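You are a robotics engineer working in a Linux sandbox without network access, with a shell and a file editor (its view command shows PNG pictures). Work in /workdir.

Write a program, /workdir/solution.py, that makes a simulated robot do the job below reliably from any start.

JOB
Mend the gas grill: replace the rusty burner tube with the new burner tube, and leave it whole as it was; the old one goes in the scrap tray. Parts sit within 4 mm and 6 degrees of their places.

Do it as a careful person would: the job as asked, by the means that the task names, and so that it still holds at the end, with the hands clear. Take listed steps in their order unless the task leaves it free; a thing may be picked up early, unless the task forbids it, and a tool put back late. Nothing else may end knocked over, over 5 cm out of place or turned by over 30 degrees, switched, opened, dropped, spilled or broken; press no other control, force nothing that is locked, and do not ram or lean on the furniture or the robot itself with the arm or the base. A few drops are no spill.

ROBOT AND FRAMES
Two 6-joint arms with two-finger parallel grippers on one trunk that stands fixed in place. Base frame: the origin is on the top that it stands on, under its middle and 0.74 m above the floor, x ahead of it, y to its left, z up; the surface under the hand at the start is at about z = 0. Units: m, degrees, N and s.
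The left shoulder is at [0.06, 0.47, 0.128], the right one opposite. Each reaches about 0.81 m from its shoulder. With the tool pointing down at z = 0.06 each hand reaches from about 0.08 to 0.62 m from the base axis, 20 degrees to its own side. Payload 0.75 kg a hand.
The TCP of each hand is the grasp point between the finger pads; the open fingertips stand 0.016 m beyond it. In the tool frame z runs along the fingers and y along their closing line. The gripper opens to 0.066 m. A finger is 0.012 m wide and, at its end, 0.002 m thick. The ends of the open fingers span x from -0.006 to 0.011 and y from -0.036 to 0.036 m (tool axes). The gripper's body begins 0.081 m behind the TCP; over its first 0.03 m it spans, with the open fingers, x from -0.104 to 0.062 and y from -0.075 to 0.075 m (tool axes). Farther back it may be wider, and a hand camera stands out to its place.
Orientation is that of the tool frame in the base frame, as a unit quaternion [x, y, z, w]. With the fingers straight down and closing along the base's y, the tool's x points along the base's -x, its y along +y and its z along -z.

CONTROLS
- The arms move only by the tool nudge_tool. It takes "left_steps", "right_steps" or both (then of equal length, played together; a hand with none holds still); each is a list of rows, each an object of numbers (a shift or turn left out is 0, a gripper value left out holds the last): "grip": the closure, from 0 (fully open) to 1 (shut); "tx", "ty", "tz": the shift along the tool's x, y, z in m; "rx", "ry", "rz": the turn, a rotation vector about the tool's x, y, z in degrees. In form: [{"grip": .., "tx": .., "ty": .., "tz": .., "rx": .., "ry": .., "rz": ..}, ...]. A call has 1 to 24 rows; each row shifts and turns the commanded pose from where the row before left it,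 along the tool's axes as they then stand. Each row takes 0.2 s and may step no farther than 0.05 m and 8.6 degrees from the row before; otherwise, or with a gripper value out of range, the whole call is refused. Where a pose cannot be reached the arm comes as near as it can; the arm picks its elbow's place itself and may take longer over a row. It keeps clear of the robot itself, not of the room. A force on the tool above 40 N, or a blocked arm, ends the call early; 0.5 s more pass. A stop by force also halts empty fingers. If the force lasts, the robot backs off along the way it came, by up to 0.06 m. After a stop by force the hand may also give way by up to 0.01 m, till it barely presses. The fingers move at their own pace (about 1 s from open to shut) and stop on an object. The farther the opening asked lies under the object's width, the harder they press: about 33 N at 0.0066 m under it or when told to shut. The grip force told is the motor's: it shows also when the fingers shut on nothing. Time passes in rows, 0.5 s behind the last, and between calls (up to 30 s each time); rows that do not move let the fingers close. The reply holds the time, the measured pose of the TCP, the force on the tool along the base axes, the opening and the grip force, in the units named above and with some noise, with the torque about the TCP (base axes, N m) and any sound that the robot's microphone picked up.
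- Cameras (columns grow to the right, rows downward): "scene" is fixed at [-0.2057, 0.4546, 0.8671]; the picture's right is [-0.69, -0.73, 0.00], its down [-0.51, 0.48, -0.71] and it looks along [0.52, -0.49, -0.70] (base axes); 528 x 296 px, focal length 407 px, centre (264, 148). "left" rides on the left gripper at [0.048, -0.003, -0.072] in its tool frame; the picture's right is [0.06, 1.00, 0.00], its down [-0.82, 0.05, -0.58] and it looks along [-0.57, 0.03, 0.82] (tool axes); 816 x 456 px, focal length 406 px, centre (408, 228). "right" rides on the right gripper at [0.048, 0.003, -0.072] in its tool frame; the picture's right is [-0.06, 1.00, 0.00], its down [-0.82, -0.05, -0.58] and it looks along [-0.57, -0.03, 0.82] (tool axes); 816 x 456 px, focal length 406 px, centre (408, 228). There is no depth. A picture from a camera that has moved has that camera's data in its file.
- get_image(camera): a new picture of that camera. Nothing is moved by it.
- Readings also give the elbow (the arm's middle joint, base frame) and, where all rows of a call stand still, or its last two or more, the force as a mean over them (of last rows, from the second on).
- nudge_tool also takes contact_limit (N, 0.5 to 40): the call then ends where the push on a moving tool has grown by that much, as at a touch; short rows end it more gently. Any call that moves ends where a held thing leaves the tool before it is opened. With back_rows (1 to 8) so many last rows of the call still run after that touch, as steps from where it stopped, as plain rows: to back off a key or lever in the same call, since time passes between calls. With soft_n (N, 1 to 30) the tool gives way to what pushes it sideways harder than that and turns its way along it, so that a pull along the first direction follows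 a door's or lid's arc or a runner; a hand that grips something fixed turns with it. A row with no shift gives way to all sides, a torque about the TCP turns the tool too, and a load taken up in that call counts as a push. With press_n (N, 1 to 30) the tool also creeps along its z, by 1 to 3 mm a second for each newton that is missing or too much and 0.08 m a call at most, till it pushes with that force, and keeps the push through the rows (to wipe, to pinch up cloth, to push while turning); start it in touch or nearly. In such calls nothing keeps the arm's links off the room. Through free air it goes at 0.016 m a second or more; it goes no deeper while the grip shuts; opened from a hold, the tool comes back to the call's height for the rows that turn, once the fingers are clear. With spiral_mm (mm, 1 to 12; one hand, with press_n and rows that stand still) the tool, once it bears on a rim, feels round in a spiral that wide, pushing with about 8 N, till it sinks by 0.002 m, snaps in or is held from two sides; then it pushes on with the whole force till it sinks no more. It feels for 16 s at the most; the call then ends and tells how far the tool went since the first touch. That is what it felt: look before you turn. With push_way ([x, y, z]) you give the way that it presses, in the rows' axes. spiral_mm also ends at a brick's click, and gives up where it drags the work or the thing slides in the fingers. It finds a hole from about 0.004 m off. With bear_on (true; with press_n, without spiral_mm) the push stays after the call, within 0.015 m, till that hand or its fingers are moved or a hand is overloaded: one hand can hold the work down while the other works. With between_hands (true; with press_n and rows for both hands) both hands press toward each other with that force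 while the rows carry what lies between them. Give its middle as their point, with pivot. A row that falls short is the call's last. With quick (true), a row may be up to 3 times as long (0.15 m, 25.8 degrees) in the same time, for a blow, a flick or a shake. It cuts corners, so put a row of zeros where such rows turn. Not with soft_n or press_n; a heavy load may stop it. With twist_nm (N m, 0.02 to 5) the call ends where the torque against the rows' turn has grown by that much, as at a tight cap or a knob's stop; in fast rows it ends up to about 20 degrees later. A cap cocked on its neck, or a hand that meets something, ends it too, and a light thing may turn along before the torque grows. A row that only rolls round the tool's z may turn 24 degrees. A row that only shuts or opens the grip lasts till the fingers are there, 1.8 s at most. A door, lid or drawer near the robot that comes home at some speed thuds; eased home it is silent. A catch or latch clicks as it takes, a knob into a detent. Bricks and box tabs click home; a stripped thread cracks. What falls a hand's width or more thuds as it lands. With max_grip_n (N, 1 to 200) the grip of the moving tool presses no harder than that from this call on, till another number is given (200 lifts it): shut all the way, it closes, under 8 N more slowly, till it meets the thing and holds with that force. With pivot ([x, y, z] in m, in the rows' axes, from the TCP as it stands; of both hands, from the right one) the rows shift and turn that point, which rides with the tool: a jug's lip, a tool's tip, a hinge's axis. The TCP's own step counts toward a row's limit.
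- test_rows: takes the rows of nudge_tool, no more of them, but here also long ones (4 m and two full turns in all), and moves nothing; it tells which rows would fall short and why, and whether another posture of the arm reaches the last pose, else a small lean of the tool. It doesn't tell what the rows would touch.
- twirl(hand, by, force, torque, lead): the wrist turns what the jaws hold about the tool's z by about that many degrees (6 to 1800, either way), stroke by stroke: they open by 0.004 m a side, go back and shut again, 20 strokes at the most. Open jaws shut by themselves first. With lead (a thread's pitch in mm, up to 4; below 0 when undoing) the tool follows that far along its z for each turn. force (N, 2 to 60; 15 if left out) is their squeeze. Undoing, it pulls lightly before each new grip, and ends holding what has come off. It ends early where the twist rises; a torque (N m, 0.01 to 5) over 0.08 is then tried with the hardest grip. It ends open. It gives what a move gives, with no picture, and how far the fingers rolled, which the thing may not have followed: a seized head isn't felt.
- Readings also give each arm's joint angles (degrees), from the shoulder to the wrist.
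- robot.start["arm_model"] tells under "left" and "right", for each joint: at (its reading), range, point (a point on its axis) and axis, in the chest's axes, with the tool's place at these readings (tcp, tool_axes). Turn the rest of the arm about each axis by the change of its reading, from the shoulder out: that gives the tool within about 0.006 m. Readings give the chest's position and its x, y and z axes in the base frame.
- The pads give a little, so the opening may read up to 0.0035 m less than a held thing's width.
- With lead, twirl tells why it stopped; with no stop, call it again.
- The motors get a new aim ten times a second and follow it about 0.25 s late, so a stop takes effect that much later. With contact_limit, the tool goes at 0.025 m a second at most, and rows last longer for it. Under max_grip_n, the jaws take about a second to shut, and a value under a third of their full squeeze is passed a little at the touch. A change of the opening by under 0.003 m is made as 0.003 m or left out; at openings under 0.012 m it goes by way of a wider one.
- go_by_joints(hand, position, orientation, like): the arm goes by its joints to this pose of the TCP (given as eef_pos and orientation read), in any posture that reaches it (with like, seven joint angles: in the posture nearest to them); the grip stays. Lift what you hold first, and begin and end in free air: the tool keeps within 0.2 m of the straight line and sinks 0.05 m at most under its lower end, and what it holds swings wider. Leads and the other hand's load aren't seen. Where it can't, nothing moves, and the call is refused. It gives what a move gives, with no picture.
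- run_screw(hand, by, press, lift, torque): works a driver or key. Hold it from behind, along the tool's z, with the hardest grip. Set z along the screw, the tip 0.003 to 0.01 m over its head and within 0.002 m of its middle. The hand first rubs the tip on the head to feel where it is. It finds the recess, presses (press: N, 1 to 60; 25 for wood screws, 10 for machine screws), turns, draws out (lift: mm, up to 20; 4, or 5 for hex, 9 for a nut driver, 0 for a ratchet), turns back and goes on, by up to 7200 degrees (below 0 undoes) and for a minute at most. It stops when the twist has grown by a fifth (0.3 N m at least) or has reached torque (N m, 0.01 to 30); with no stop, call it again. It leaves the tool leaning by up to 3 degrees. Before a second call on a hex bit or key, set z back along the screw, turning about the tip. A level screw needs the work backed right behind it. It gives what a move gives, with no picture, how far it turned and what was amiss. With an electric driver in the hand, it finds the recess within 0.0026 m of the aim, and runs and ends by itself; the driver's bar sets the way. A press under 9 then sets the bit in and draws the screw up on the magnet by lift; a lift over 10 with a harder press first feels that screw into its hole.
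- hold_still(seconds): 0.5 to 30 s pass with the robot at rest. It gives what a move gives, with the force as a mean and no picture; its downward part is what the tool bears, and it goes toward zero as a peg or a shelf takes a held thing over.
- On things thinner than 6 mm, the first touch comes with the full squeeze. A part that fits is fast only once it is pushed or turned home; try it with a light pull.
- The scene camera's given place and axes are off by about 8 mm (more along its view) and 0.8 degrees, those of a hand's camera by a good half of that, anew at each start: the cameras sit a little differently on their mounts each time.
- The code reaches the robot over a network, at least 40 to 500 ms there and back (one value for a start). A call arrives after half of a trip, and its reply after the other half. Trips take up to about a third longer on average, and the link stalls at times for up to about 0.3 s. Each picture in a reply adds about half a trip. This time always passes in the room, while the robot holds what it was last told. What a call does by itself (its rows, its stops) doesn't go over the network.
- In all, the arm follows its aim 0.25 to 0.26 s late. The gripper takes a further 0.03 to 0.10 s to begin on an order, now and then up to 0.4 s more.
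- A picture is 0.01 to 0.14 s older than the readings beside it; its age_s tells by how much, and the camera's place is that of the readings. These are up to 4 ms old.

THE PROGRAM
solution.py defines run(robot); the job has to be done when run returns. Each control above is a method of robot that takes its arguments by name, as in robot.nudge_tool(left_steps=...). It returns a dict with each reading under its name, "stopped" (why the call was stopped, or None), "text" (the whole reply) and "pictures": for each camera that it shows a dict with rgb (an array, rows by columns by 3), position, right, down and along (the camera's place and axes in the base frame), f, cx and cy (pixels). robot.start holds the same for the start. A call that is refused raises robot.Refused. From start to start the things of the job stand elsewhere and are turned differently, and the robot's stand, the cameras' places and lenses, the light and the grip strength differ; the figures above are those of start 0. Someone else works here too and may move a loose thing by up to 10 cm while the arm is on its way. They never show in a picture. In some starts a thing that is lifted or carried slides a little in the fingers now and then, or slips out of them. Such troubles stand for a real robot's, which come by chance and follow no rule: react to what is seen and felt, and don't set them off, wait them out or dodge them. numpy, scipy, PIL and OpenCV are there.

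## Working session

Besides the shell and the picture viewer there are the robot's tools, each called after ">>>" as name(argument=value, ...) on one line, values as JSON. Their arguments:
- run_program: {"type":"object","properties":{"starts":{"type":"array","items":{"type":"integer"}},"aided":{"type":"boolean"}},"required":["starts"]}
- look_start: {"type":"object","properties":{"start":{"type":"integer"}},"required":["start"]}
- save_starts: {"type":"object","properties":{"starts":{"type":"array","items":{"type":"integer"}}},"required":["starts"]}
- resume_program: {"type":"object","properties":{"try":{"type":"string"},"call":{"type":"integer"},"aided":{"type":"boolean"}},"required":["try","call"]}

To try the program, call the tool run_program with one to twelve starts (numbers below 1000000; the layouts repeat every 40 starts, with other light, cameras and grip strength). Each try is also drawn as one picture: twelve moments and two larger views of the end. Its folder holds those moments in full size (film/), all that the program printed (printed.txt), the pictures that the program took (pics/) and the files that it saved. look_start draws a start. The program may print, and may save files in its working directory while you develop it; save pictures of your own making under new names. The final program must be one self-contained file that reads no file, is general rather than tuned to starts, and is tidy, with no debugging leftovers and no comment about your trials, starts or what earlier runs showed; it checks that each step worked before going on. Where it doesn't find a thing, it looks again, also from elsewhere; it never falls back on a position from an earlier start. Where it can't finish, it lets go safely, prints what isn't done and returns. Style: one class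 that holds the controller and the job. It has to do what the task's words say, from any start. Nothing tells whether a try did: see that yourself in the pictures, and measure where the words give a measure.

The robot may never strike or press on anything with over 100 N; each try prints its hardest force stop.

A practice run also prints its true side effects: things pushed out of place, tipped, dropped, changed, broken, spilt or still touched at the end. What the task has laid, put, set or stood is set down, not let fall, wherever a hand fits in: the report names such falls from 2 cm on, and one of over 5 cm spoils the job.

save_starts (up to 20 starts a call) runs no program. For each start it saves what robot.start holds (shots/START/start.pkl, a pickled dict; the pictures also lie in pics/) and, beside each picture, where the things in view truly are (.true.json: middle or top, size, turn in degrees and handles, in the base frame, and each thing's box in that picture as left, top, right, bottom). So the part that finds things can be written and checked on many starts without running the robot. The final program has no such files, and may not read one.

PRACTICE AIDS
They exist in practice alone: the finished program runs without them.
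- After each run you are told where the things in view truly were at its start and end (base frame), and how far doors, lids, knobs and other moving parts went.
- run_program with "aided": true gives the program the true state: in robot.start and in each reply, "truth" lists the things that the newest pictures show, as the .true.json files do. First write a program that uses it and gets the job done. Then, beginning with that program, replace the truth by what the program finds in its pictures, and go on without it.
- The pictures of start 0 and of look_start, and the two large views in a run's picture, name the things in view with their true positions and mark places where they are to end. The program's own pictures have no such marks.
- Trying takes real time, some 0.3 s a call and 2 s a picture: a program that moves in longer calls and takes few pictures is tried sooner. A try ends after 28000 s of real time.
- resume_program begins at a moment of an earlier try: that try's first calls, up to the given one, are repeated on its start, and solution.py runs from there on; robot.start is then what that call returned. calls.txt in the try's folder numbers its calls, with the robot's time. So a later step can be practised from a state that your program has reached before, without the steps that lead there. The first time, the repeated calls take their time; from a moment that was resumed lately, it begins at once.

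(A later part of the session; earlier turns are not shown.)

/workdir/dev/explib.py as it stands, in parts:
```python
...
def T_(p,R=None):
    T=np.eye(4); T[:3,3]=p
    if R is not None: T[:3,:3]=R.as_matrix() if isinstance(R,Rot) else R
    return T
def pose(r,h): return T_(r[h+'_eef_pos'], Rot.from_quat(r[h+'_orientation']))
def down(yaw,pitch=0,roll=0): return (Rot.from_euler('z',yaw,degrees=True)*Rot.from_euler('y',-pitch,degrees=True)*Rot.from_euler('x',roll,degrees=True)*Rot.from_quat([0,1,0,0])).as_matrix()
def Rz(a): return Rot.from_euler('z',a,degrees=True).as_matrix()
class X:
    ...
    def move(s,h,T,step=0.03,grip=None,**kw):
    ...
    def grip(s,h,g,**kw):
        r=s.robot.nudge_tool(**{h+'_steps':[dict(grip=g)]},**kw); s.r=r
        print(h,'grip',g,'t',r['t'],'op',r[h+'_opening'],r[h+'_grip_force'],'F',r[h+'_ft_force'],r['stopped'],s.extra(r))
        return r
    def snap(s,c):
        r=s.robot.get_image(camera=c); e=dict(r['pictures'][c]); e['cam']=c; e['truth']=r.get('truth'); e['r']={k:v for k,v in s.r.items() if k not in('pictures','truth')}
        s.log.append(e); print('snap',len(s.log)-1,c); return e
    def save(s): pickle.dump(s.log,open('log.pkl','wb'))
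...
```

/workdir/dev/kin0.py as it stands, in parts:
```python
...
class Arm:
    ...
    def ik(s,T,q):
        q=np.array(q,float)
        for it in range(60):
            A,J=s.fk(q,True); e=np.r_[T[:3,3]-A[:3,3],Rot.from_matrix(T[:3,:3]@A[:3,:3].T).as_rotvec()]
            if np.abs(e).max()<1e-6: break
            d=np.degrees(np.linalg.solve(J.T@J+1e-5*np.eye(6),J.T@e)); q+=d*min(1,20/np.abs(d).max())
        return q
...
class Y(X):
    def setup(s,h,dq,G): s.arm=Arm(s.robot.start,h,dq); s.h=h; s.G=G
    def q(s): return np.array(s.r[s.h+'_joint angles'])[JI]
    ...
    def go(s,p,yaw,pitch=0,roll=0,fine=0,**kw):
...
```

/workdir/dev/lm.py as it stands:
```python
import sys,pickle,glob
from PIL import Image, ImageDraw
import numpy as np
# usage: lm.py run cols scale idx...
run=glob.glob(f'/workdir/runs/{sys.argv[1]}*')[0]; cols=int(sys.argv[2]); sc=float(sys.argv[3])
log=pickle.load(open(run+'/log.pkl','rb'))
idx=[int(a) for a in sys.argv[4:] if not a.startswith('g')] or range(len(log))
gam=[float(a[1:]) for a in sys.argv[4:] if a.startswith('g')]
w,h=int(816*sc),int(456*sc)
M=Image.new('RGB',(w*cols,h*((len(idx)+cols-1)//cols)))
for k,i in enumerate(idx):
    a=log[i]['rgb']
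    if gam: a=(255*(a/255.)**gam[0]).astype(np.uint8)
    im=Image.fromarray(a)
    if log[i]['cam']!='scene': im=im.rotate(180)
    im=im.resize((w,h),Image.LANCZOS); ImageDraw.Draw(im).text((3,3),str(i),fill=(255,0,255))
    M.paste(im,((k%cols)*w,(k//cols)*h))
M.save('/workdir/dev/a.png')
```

View /workdir/dev/b.png

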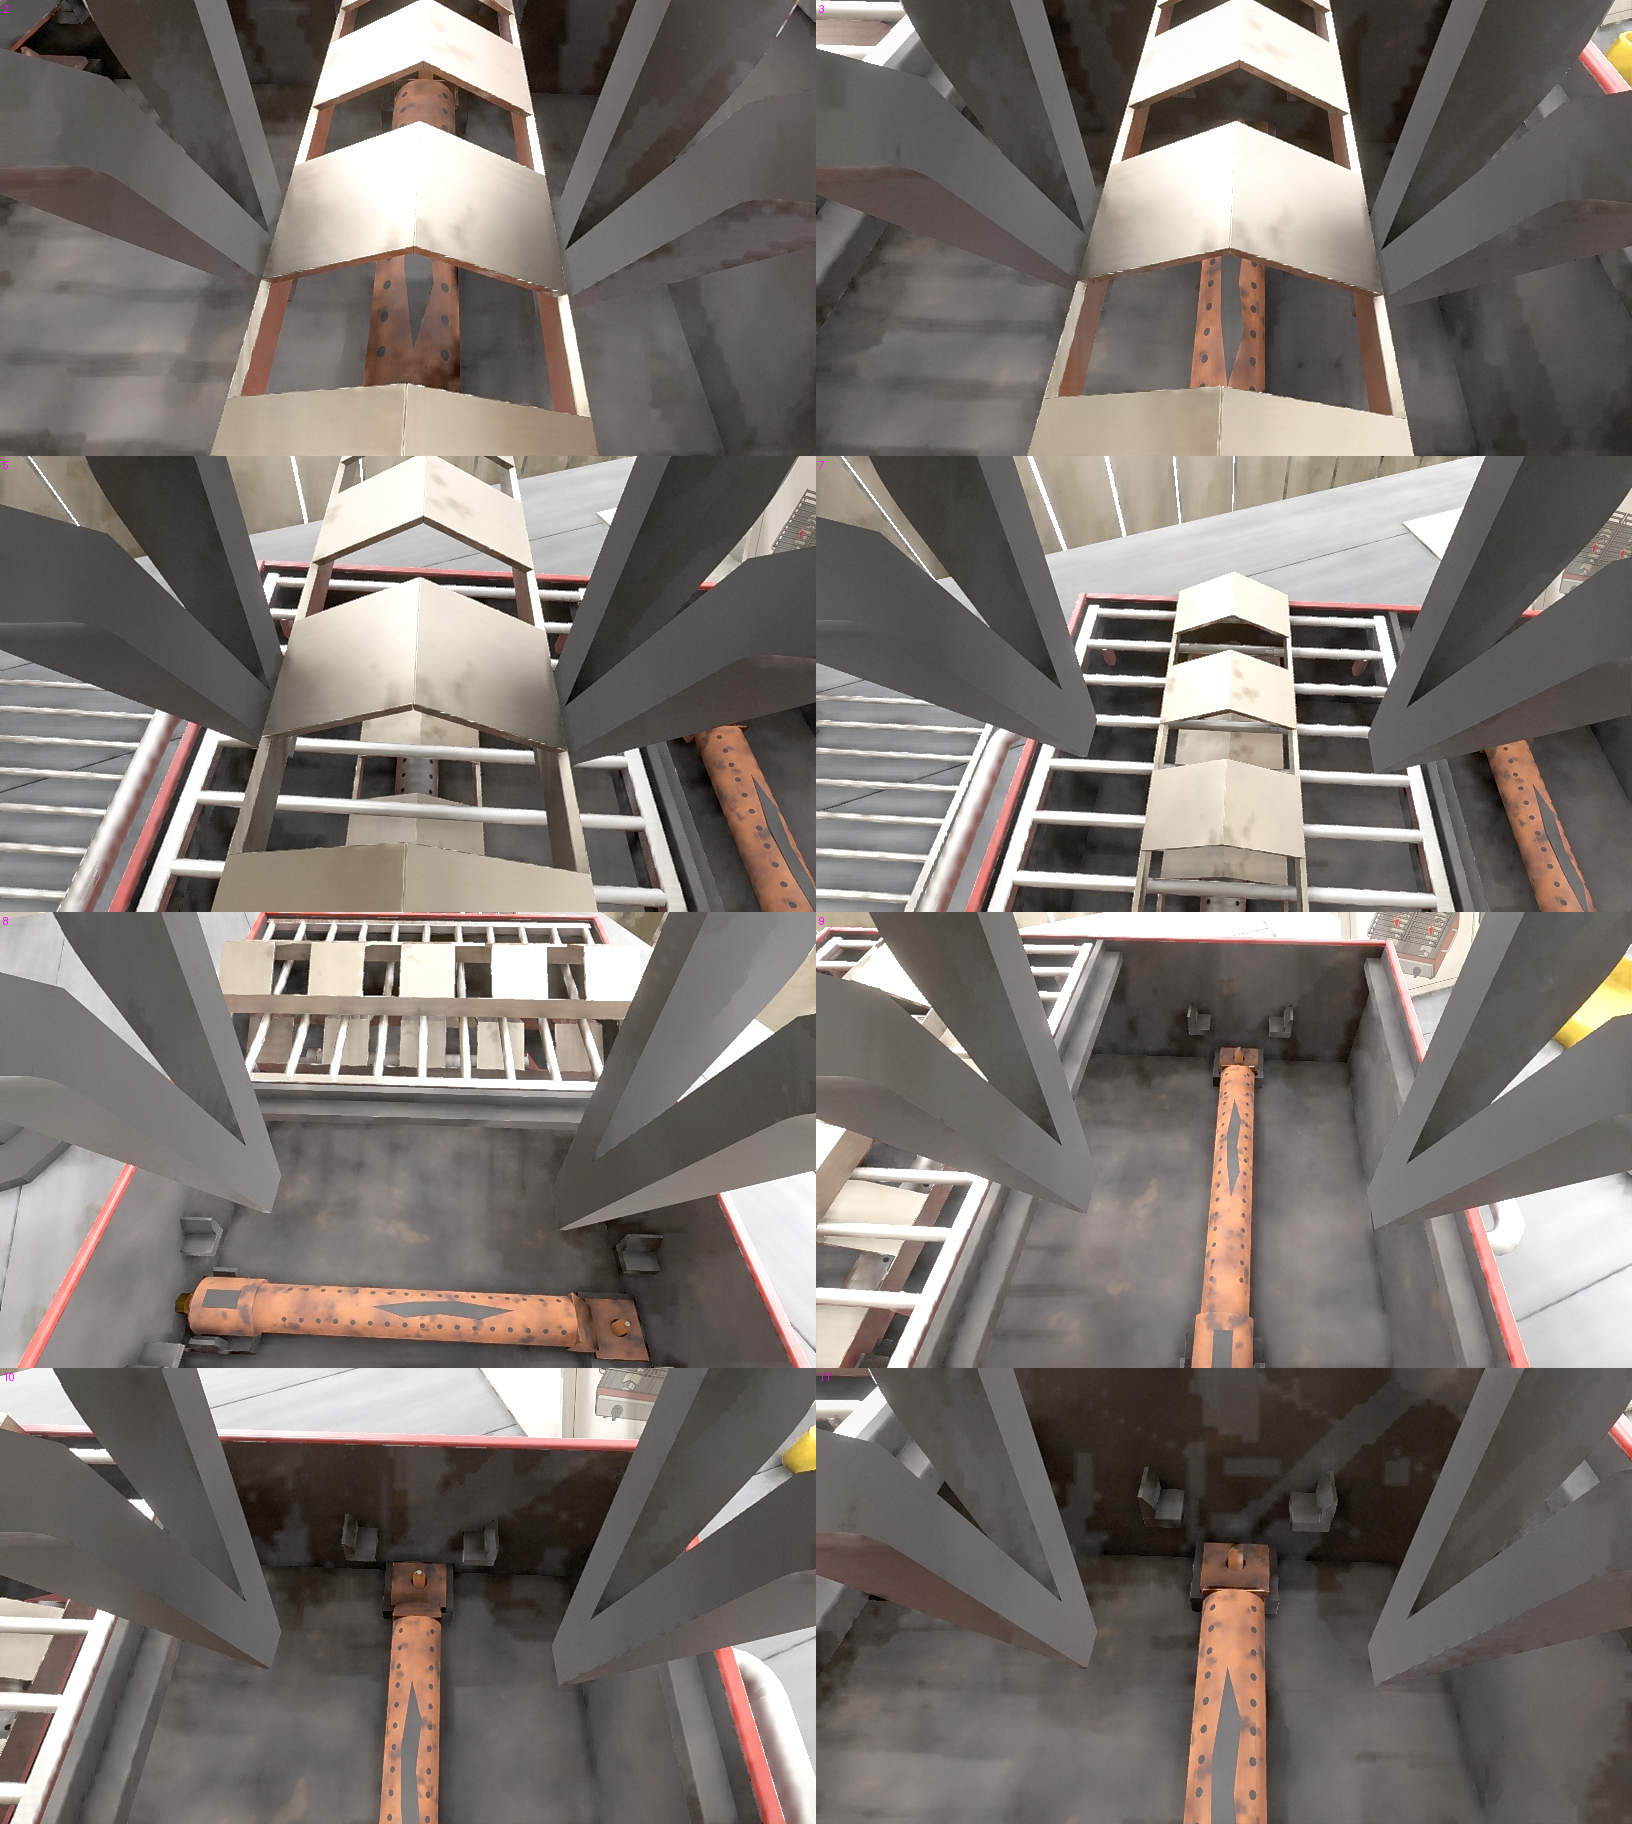

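View /workdir/dev/a.png

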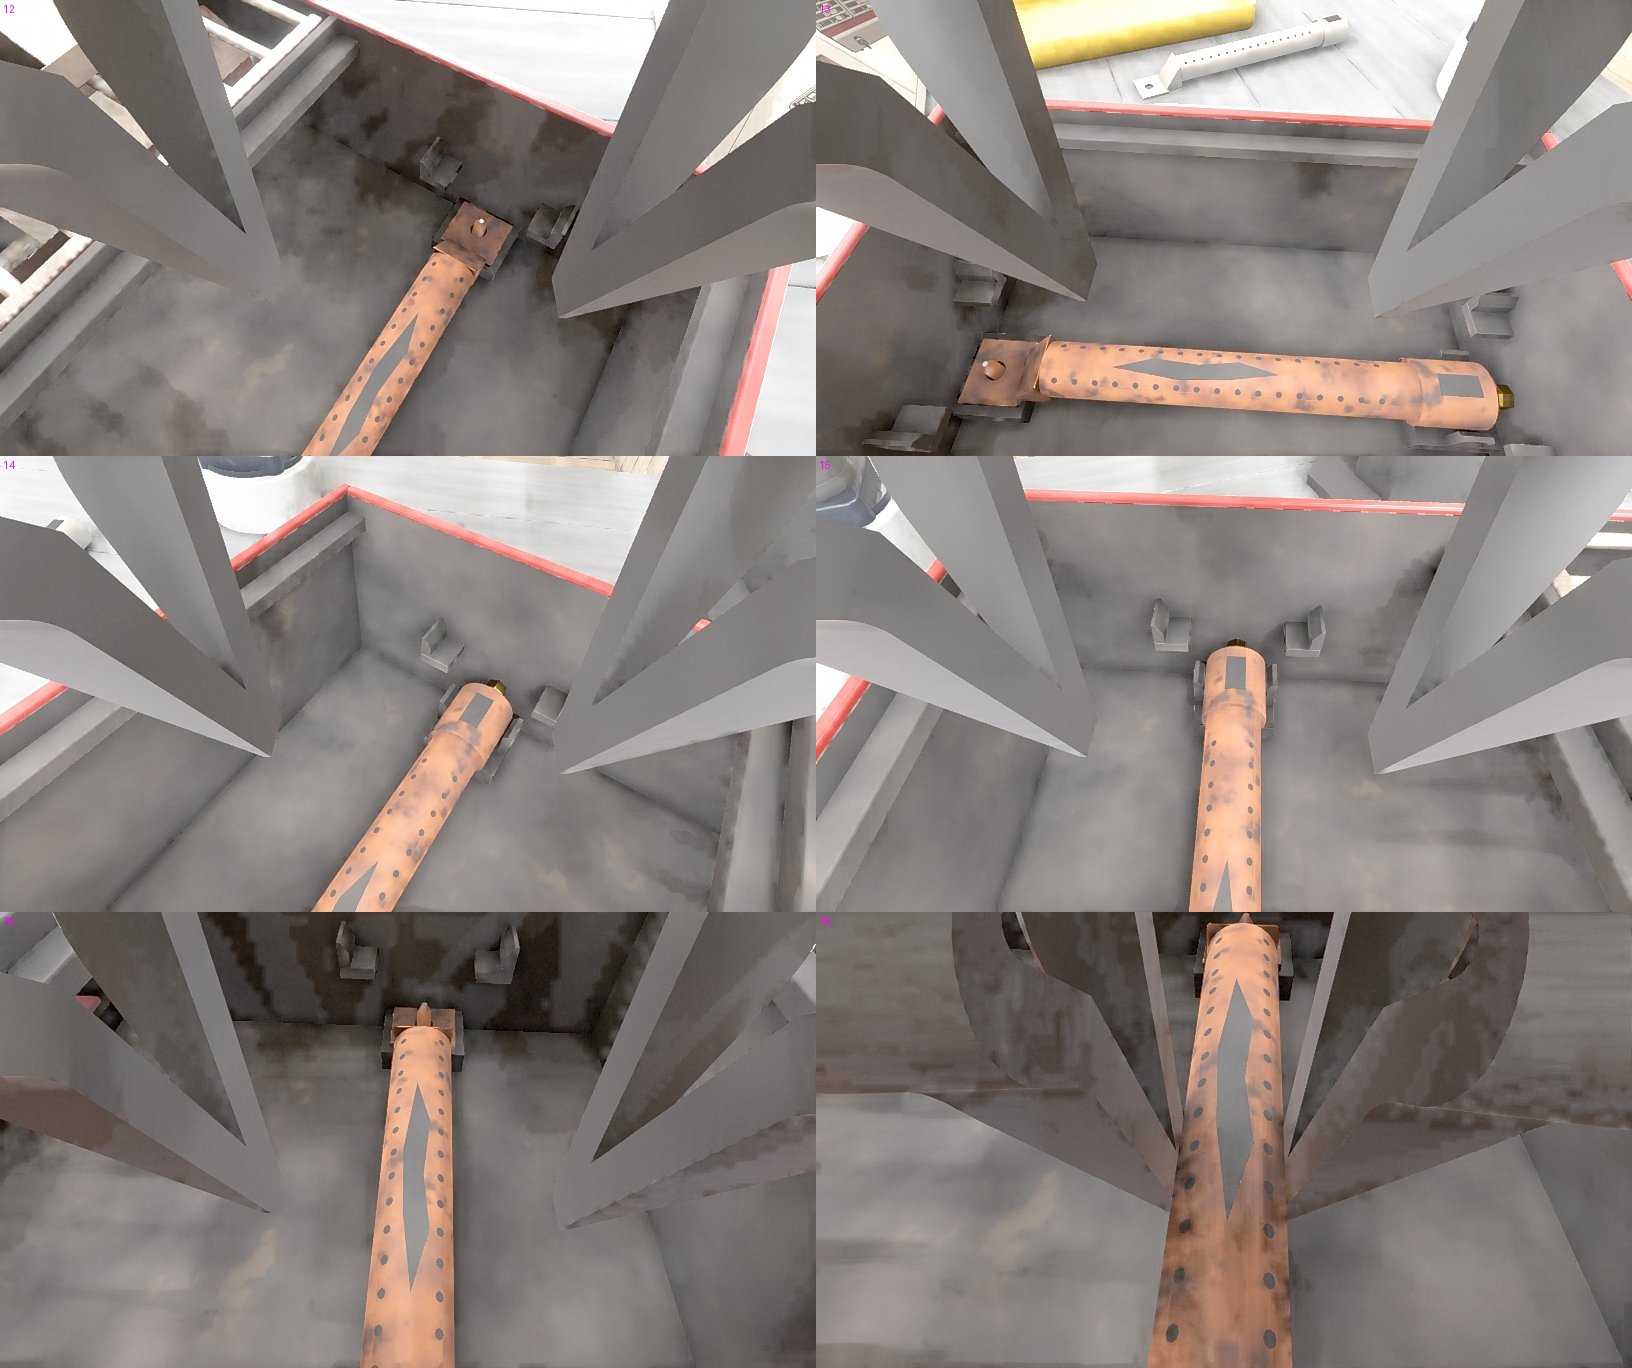

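```bash
cd /workdir && tail -2 runs/007_start32/calls.txt; cat > dev/e4.py <<'EOF'
def run(robot):
    x=Y(robot)
    G=T_([0.348,0.244,0],Rz(-115))@T_([0,0.018,0])@T_([0.0002,0.0012,0],Rz(-0.73))
    x.setup('left',[2.81,-0.24,0.32,-5.31,-1.51,-0.53],G); go=x.go
    def truth(e): print([(t['name'],t.get('centre'),t['yaw'],t.get('tilt')) for t in e['truth'] if 'rusty' in t['name']])
    x.cmd['left'][2,3]-=0.003
    go([0.084,0,0.09],90,step=0.004); truth(x.snap('left'))
    go([0.084,0,0.20],90); truth(x.snap('left'))
    go([0.28,0,0.20],90); 
    go([0.27,0,0.07],90); truth(x.snap('left'))
    go([0.27,0,0.005],90,step=0.005,contact_limit=5); truth(x.snap('left'))
    x.grip('left',0); x.snap('left'); go([0.27,0,0.08],90); truth(x.snap('left'))
    go([0.27,0.03,0.12],90,-10); x.snap('left')
    go([0.27,0.0,0.16],90); go([0.27,0.0,0.13],180); x.snap('left')
    go([0.27,0.0,0.2],90);
    go([0.084,0.0,0.2],90);
    go([0.084,0.05,0.13],90,0); x.snap('left')
    go([0.084,0.05,0.15],40,0); x.snap('left')
    go([0.084,0.0,0.16],0,0); x.snap('left')
    go([0.084,-0.05,0.15],-50,0); x.snap('left')
    go([0.084,-0.05,0.13],-90,0); x.snap('left')
    go([0.084,0.0,0.17],0,0); go([0.084,0.0,0.22],90,0); 
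    go([0.0,0.30,0.22],90,0); go([0.0,0.30,0.15],90,-20)
    for g in (0,0.15,0.3,0.5,0.7,0.85,1): x.grip('left',g); x.snap('left')
    x.save()
EOF
cat dev/explib.py dev/kin0.py dev/e4.py > solution.py
```

```text
88 97.9 s nudge_tool
89 98.0 s get_image
```

>>> resume_program(try="runs/007_start32", call=89, aided=true)

```text
start 32: the program ran to its end; ended at 148 s after 48 calls; force stops 0; side effects: gg grill is still touched; picture: runs/008_start32/film.png
truly, at the start (base frame, m): gas grill middle [0.348, 0.244, 0.064], turned -115.0 degrees; burner tube middle [0.404, 0.311, 0.058], turned -115.0 degrees; heat shield middle [0.4, 0.312, 0.088], turned -115.0 degrees; grill grate middle [0.4, 0.312, 0.116], turned -115.0 degrees; burner tube middle [0.195, -0.123, 0.013], turned -87.0 degrees; heat shield middle [0.33, 0.16, 0.088], turned -115.0 degrees; grill grate middle [0.329, 0.16, 0.116], turned -115.0 degrees; rusty burner tube middle [0.333, 0.158, 0.058], turned -115.0 degrees; scrap tray top [0.3, -0.235, 0.004], turned -90.0 degrees; scrap tray middle [0.3, -0.235, 0.014], turned -90.0 degrees; leaflet middle [0.573, -0.229, 0.133], turned -91.0 degrees
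truly, at the end (base frame, m): gas grill middle [0.348, 0.244, 0.064], turned -115.0 degrees; burner tube middle [0.404, 0.311, 0.058], turned -115.0 degrees; heat shield middle [0.4, 0.312, 0.088], turned -115.0 degrees; grill grate middle [0.4, 0.313, 0.116], turned -115.0 degrees; burner tube middle [0.195, -0.123, 0.013], turned -87.0 degrees; heat shield middle [0.401, 0.313, 0.138], turned -114.0 degrees; grill grate middle [0.508, 0.544, 0.009], turned -115.0 degrees; rusty burner tube middle [0.253, -0.009, 0.013], turned -116.0 degrees; scrap tray top [0.3, -0.235, 0.004], turned -90.0 degrees; scrap tray middle [0.3, -0.235, 0.014], turned -90.0 degrees; leaflet middle [0.573, -0.229, 0.133], turned -91.0 degrees
0. ] F [2.8, -2.7, 2.0] op 0.066 0.1 None []
   at [ 82.7   1.2 195.5] [-1.   0.1  0.1] [45.9, 11.1, 0.0, 81.9, 5.6, 89.4, 23.5]
left t 122.9 to [0.375 0.143 0.131] err [-3.1  4.3  0.1] [ 0.1  0.7 -0. ] F [-2.5, 1.6, -0.8] op 0.066 0.2 None []
   at [ 81.1  45.4 129.9] [-0.7 -0.2 -0. ] [43.5, 20.4, 0.0, 80.9, 5.7, 80.7, 20.9]
snap 8 left
left t 125.0 to [0.374 0.143 0.151] err [-0.6  1.6 -3.1] [-0.1  0.7  0.3] F [-1.7, 1.4, -1.8] op 0.066 0.0 None []
   at [ 82.7  48.7 146.6] [-0.6 -0.3  0.3] [43.4, 20.5, 0.0, 77.5, 5.8, 84.0, -28.8]
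snap 9 left
left t 126.8 to [0.328 0.164 0.161] err [ 2.7  1.2 -4.9] [0.3 0.9 0.7] F [3.6, -2.6, 2.0] op 0.066 0.0 None []
   at [ 81.8   1.8 154.9] [-1.  -0.   0.7] [45.7, 12.0, 0.0, 88.6, 5.6, 81.8, -66.1]
snap 10 left
left t 128.9 to [0.282 0.184 0.151] err [ 1.8  0.8 -2.8] [0.1 0.8 0.6] F [2.2, -2.2, -0.5] op 0.066 0.1 None []
   at [ 82.4 -48.8 146.9] [-0.8 -0.1  0.6] [48.8, 3.7, 0.0, 101.1, 5.8, 77.2, -113.1]
snap 11 left
left t 130.6 to [0.282 0.184 0.131] err [1.9 1.  4.6] [-0.6 -0.   0.5] F [-0.3, 0.0, 0.6] op 0.066 0.1 None []
   at [ 82.2 -48.8 134.5] [ 0.2 -0.5  0.6] [48.8, 3.7, 0.0, 103.6, 5.7, 73.7, -153.2]
snap 12 left
left t 133.8 to [0.328 0.164 0.171] err [-2.   2.8  1.2] [-0.6  0.2 -0.1] F [-2.7, 2.9, -1.6] op 0.066 0.0 None []
   at [ 82.1  -3.  171. ] [-0.  -0.6 -0.1] [45.9, 10.0, 0.0, 88.2, 5.9, 83.1, -66.8]
left t 136.8 to [0.328 0.164 0.221] err [-0.6  2.7 -2.7] [-0.   0.7 -0.2] F [-1.8, 1.4, -2.1] op 0.066 0.0 None []
   at [ 81.7  -1.8 217.1] [-0.7 -0.3 -0.2] [45.8, 10.1, 0.0, 79.2, 5.8, 92.8, 23.2]
left t 139.0 to [0.529 0.185 0.166] err [-0.4  1.4  1.8] [-0.6  0.3  0.3] F [-3.5, 1.7, -1.3] op 0.066 0.1 None []
   at [-17.2 172.2 167.2] [-0.  -0.2 -0.7] [29.2, 49.4, 0.0, 23.6, 5.6, 108.5, 6.1]
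left t 140.2 to [0.496 0.206 0.105] err [1.6 0.9 1.5] [-0.4 -0.2  0.7] F [-1.0, 0.9, -1.4] op 0.066 0.0 None []
   at [-21.7 134.9 104.4] [1.2 0.2 0.2] [28.6, 56.5, 0.0, 24.0, 7.2, 119.5, 7.0]
left grip 0 t 141.0 op 0.066 0.1 F [-2.1, 1.4, -1.7] None []
snap 13 left
left grip 0.15 t 142.1 op 0.056 0.0 F [5.9, -2.0, 0.1] None []
snap 14 left
left grip 0.3 t 143.3 op 0.046 0.0 F [-3.0, 2.1, -0.9] None []
snap 15 left
left grip 0.5 t 144.4 op 0.033 0.1 F [6.3, -3.5, 0.7] None []
snap 16 left
left grip 0.7 t 145.5 op 0.02 0.1 F [-2.0, 1.8, -0.8] None []
snap 17 left
left grip 0.85 t 146.6 op 0.0098 0.0 F [-0.4, 1.0, -1.2] None []
snap 18 left
left grip 1 t 147.8 op 0.0 16.3 F [10.0, -4.5, 0.2] None []
snap 19 left
```

```bash
cd /workdir && head -24 runs/008_start32/printed.txt | cut -c1-200; python3 dev/lm.py 008 2 1 2 3 5 6 7 8 10 11 g0.8
```

```text
left t 100.2 to [0.329 0.164 0.091] err [  1.2   2.3 -11.7] [ 1.   0.6 -0.3] F [6.3, -4.5, -5.1] op 0.0188 19.7 None []
   at [81.4  0.1 78.3] [-1.   0.7 -0.3] [46.0, 16.2, 0.0, 97.7, 5.0, 68.8, 23.4]
snap 0 left
[('rusty burner tube', [0.335, 0.16, 0.075], -116.0, 7)]
left t 101.8 to [0.328 0.164 0.201] err [ -0.4   1.3 -13.1] [1.6 0.9 0.2] F [-0.1, -1.2, -3.9] op 0.0187 20.4 None []
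   at [ 83.   -0.9 186.9] [-1.4  1.1  0.2] [46.4, 11.4, 0.0, 83.2, 5.0, 88.6, 24.1]
snap 1 left
[('rusty burner tube', [0.334, 0.158, 0.184], -115.0, 10)]
left t 104.0 to [ 0.249 -0.01   0.2  ] err [-3.6  0.8 -2.3] [ 0.8 -0.2 -0.2] F [-2.3, 6.1, -3.9] op 0.0188 19.9 None []
   at [280.8  -3.6 197.7] [-0.1  0.8 -0.2] [67.0, 37.1, 0.0, 40.3, 4.8, 104.7, 44.3]
left t 105.6 to [ 0.253 -0.002  0.07 ] err [-3.5  2.5 -4.3] [ 1.1 -0.1 -0.3] F [1.4, -3.2, -1.0] op 0.0187 20.3 None []
   at [269.2  -4.1  65.8] [-0.3  1.1 -0.3] [66.1, 35.6, 0.0, 68.3, 4.8, 78.6, 43.5]
snap 2 left
[('rusty burner tube', [0.253, -0.009, 0.06], -116.0, 9)]
left t 108.4 to [ 0.254 -0.001  0.005] err [-2.9  0.8 30.1] [ 0.6 -0.1 -0.5] F [-1.0, 1.4, -2.0] op 0.0187 19.8 stopped in row 11 (left hand): the force on the tool changed by as much as was asked; th
   at [270.2  -2.5  35.1] [-0.   0.7 -0.1] [66.1, 37.5, 0.0, 71.1, 4.7, 73.3, 43.7]
snap 3 left
[('rusty burner tube', [0.254, -0.01, 0.03], -116.0, 9)]
left grip 0 t 110.0 op 0.066 0.0 F [0.3, -0.6, 0.4] None []
snap 4 left
left t 111.1 to [ 0.253 -0.002  0.08 ] err [ -1.1   4.4 -14.5] [1.4 0.5 0.2] F [0.2, 0.2, -1.3] op 0.066 0.0 None []
   at [266.4  -2.8  65.4] [-1.   1.1  0.1] [65.6, 35.8, 0.0, 68.1, 5.2, 79.1, 43.3]
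snap 5 left
[('rusty burner tube', [0.253, -0.009, 0.013], -116.0, 0)]
```

View /workdir/dev/a.png

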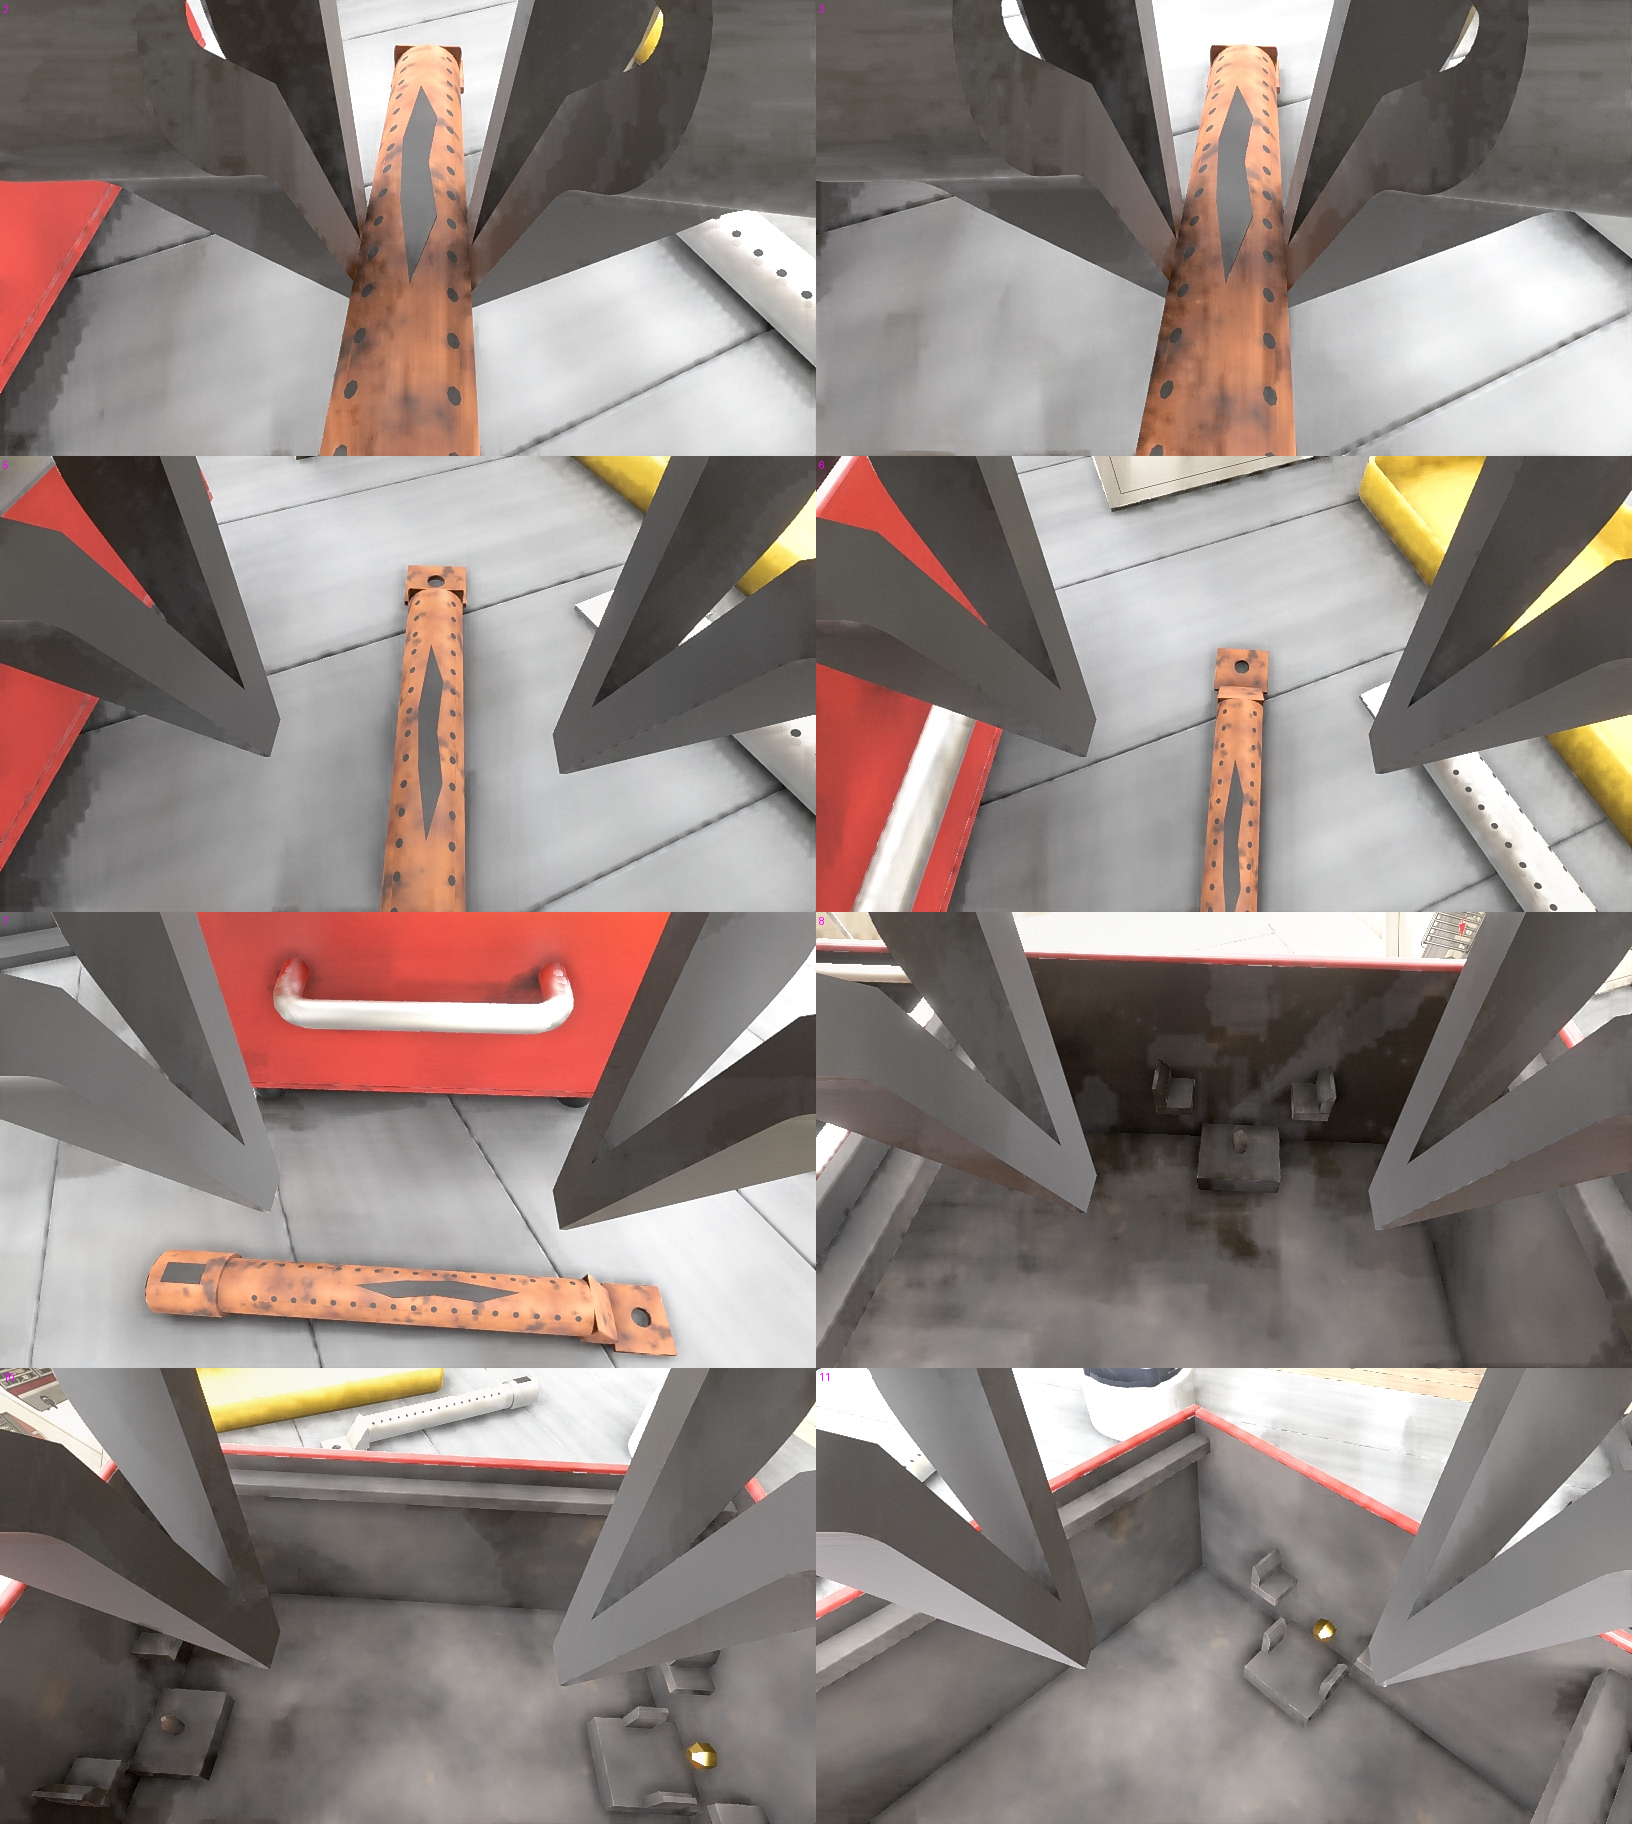

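```bash
cd /workdir && cat > dev/e5.py <<'EOF'
def run(robot):
    import io,contextlib
    x=Y(robot); x.setup('left',[0]*6,np.eye(4)); arm=x.arm; h='left'
    out=[]
    def rec(tag):
        qc=arm.ik(x.cmd[h],x.q()); qm=arm.ik(pose(x.r,h),x.q())
        out.append((tag,x.r['t'],qc,qm,x.cmd[h].copy(),pose(x.r,h),x.r[h+'_ft_force']))
        print(tag,x.r['t'],'cmd z %.1f'%(x.cmd[h][2,3]*1e3),'dq',np.round(qm-qc,2),'e',np.round((pose(x.r,h)[:3,3]-x.cmd[h][:3,3])*1e3,1),x.r[h+'_ft_force'])
    def mv(p,tag,step=0.03):
        with contextlib.redirect_stdout(io.StringIO()): x.move(h,T_(p,down(0)),step=step)
        rec(tag)
    def hold(t):
        x.r=robot.hold_still(seconds=t); rec('hold')
    np.set_printoptions(suppress=True,linewidth=200)
    p=np.array([0.53,0.55,0.25]); mv(p,'go'); p[2]=0.10; mv(p,'down')
    for t in (0.5,1,2,4,8): hold(t)
    for i in range(10): p[2]-=0.002; mv(p,'d2')
    for i in range(14): p[2]+=0.002; mv(p,'u2')
    for t in (0.5,1,2,4,8): hold(t)
    p[2]+=0.05; mv(p,'u50')
    for t in (0.5,1,2,4,8): hold(t)
    for i in range(8): p[0]-=0.001; mv(p,'x-1')
    for i in range(10): p[0]+=0.001; mv(p,'x+1')
    for i in range(8): p[1]-=0.001; mv(p,'y-1')
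    for i in range(10): p[1]+=0.001; mv(p,'y+1')
    for t in (2,8): hold(t)
    pickle.dump(out,open('out.pkl','wb'))
EOF
cat dev/explib.py dev/kin0.py dev/e5.py > solution.py
```

```text
(no output)
```

>>> run_program(starts=[32])

```text
start 32: the program ran to its end; ended at 121 s after 80 calls; force stops 0; side effects: none; picture: runs/009_start32/film.png
truly, at the start (base frame, m): gas grill middle [0.348, 0.244, 0.064], turned -115.0 degrees; burner tube middle [0.404, 0.311, 0.058], turned -115.0 degrees; heat shield middle [0.4, 0.312, 0.088], turned -115.0 degrees; grill grate middle [0.4, 0.312, 0.116], turned -115.0 degrees; burner tube middle [0.195, -0.123, 0.013], turned -87.0 degrees; heat shield middle [0.33, 0.16, 0.088], turned -115.0 degrees; grill grate middle [0.329, 0.16, 0.116], turned -115.0 degrees; rusty burner tube middle [0.333, 0.158, 0.058], turned -115.0 degrees; scrap tray top [0.3, -0.235, 0.004], turned -90.0 degrees; scrap tray middle [0.3, -0.235, 0.014], turned -90.0 degrees; leaflet middle [0.573, -0.229, 0.133], turned -91.0 degrees
truly, at the end (base frame, m): gas grill middle [0.348, 0.244, 0.064], turned -115.0 degrees; burner tube middle [0.404, 0.311, 0.058], turned -115.0 degrees; heat shield middle [0.4, 0.312, 0.088], turned -115.0 degrees; grill grate middle [0.4, 0.312, 0.116], turned -115.0 degrees; burner tube middle [0.195, -0.123, 0.013], turned -87.0 degrees; heat shield middle [0.33, 0.16, 0.088], turned -115.0 degrees; grill grate middle [0.329, 0.16, 0.116], turned -115.0 degrees; rusty burner tube middle [0.333, 0.158, 0.058], turned -115.0 degrees; scrap tray top [0.3, -0.235, 0.004], turned -90.0 degrees; scrap tray middle [0.3, -0.235, 0.014], turned -90.0 degrees; leaflet middle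 [0.573, -0.229, 0.133], turned -91.0 degrees
 -1.6 -5.7] [-3.4, 0.5, -1.7]
x+1 91.8 cmd z 158.0 dq [-0.15  0.43  0.19  0.79  0.22 -0.09] e [-1.  -1.7 -4.5] [-4.2, -0.5, -1.4]
x+1 92.6 cmd z 158.0 dq [-0.18  0.2   0.34  0.83  0.07 -0.13] e [-1.2 -1.6 -3.4] [-4.6, -1.5, -0.9]
x+1 93.4 cmd z 158.0 dq [-0.21  0.15  0.3   0.85  0.04 -0.15] e [-1.  -1.4 -2.8] [-4.5, -0.8, -1.7]
x+1 94.2 cmd z 158.0 dq [-0.25  0.21  0.22  0.85  0.06 -0.19] e [-0.8 -1.  -2.9] [-3.9, -0.8, -1.9]
x+1 95.0 cmd z 158.0 dq [-0.25  0.31  0.13  0.85  0.06 -0.19] e [-0.4 -0.9 -3.2] [-4.7, -1.5, -2.1]
y-1 95.8 cmd z 158.0 dq [-0.36  0.38  0.03  0.85  0.09 -0.07] e [-0.2  0.  -3.3] [-3.9, -0.4, -0.1]
y-1 96.6 cmd z 158.0 dq [-0.33  0.42  0.    0.85  0.07 -0.16] e [ 0.  -0.2 -3.5] [-1.6, 0.2, 0.1]
y-1 97.4 cmd z 158.0 dq [-0.27  0.47 -0.06  0.74  0.06 -0.08] e [ 0.3 -0.3 -3.6] [-2.2, -1.1, -1.3]
y-1 98.2 cmd z 158.0 dq [-0.32  0.41  0.01  0.74  0.04 -0.14] e [ 0.   0.1 -3.5] [-0.8, -0.7, 0.6]
y-1 99.1 cmd z 158.0 dq [-0.3   0.48 -0.09  0.74  0.08 -0.12] e [ 0.3  0.  -3.5] [-1.5, -0.6, 0.0]
y-1 99.9 cmd z 158.0 dq [-0.2   0.58 -0.23  0.72  0.23 -0.01] e [ 0.5 -0.8 -3.6] [1.1, 0.3, 1.2]
y-1 100.9 cmd z 158.0 dq [-0.23  0.65 -0.35  0.72  0.28 -0.04] e [ 0.8 -0.5 -3.6] [1.1, -0.3, 0.4]
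y-1 101.7 cmd z 158.0 dq [-0.16  0.61 -0.27  0.72  0.23 -0.09] e [ 0.7 -1.1 -3.7] [1.1, 0.3, 0.9]
y+1 102.5 cmd z 158.0 dq [-0.03  0.58 -0.19  0.72  0.19  0.04] e [ 0.7 -2.2 -3.8] [0.4, -0.5, 0.6]
y+1 103.3 cmd z 158.0 dq [ 0.09  0.54 -0.14  0.72  0.17  0.16] e [ 0.7 -3.2 -3.8] [0.5, 0.0, -0.2]
y+1 104.1 cmd z 158.0 dq [ 0.18  0.52 -0.08  0.72  0.13  0.25] e [ 0.7 -4.  -3.9] [-1.2, -0.6, -0.5]
y+1 104.9 cmd z 158.0 dq [ 0.11  0.47 -0.02  0.84  0.14  0.17] e [ 0.4 -3.8 -3.8] [1.4, -0.1, 0.5]
y+1 105.7 cmd z 158.0 dq [0.18 0.43 0.07 0.84 0.1  0.24] e [ 0.3 -4.4 -3.9] [-0.9, 0.4, 0.1]
y+1 106.5 cmd z 158.0 dq [0.06 0.42 0.1  0.83 0.08 0.23] e [ 0.1 -3.4 -4. ] [-1.0, 0.1, 0.2]
y+1 107.3 cmd z 158.0 dq [0.12 0.4  0.13 0.83 0.07 0.29] e [ 0.1 -3.9 -4. ] [-0.5, -0.6, -0.4]
y+1 108.1 cmd z 158.0 dq [-0.03  0.36  0.18  0.83  0.07  0.14] e [-0.3 -2.7 -3.9] [-2.9, -1.7, -0.5]
y+1 108.9 cmd z 158.0 dq [-0.03  0.31  0.27  0.83  0.02  0.15] e [-0.5 -2.8 -4. ] [-2.9, -0.6, -0.4]
y+1 109.7 cmd z 158.0 dq [0.02 0.38 0.05 0.71 0.16 0.2 ] e [-0.1 -2.7 -3.4] [-4.6, -0.3, -0.3]
hold 112.3 cmd z 158.0 dq [-0.06  0.49 -0.18  0.71  0.28  0.13] e [ 0.3 -2.  -3.1] [-4.1, -0.9, -1.1]
hold 120.9 cmd z 158.0 dq [-0.09  0.61 -0.42  0.71  0.4   0.1 ] e [ 0.8 -1.6 -2.9] [-2.9, -0.8, -0.2]
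```

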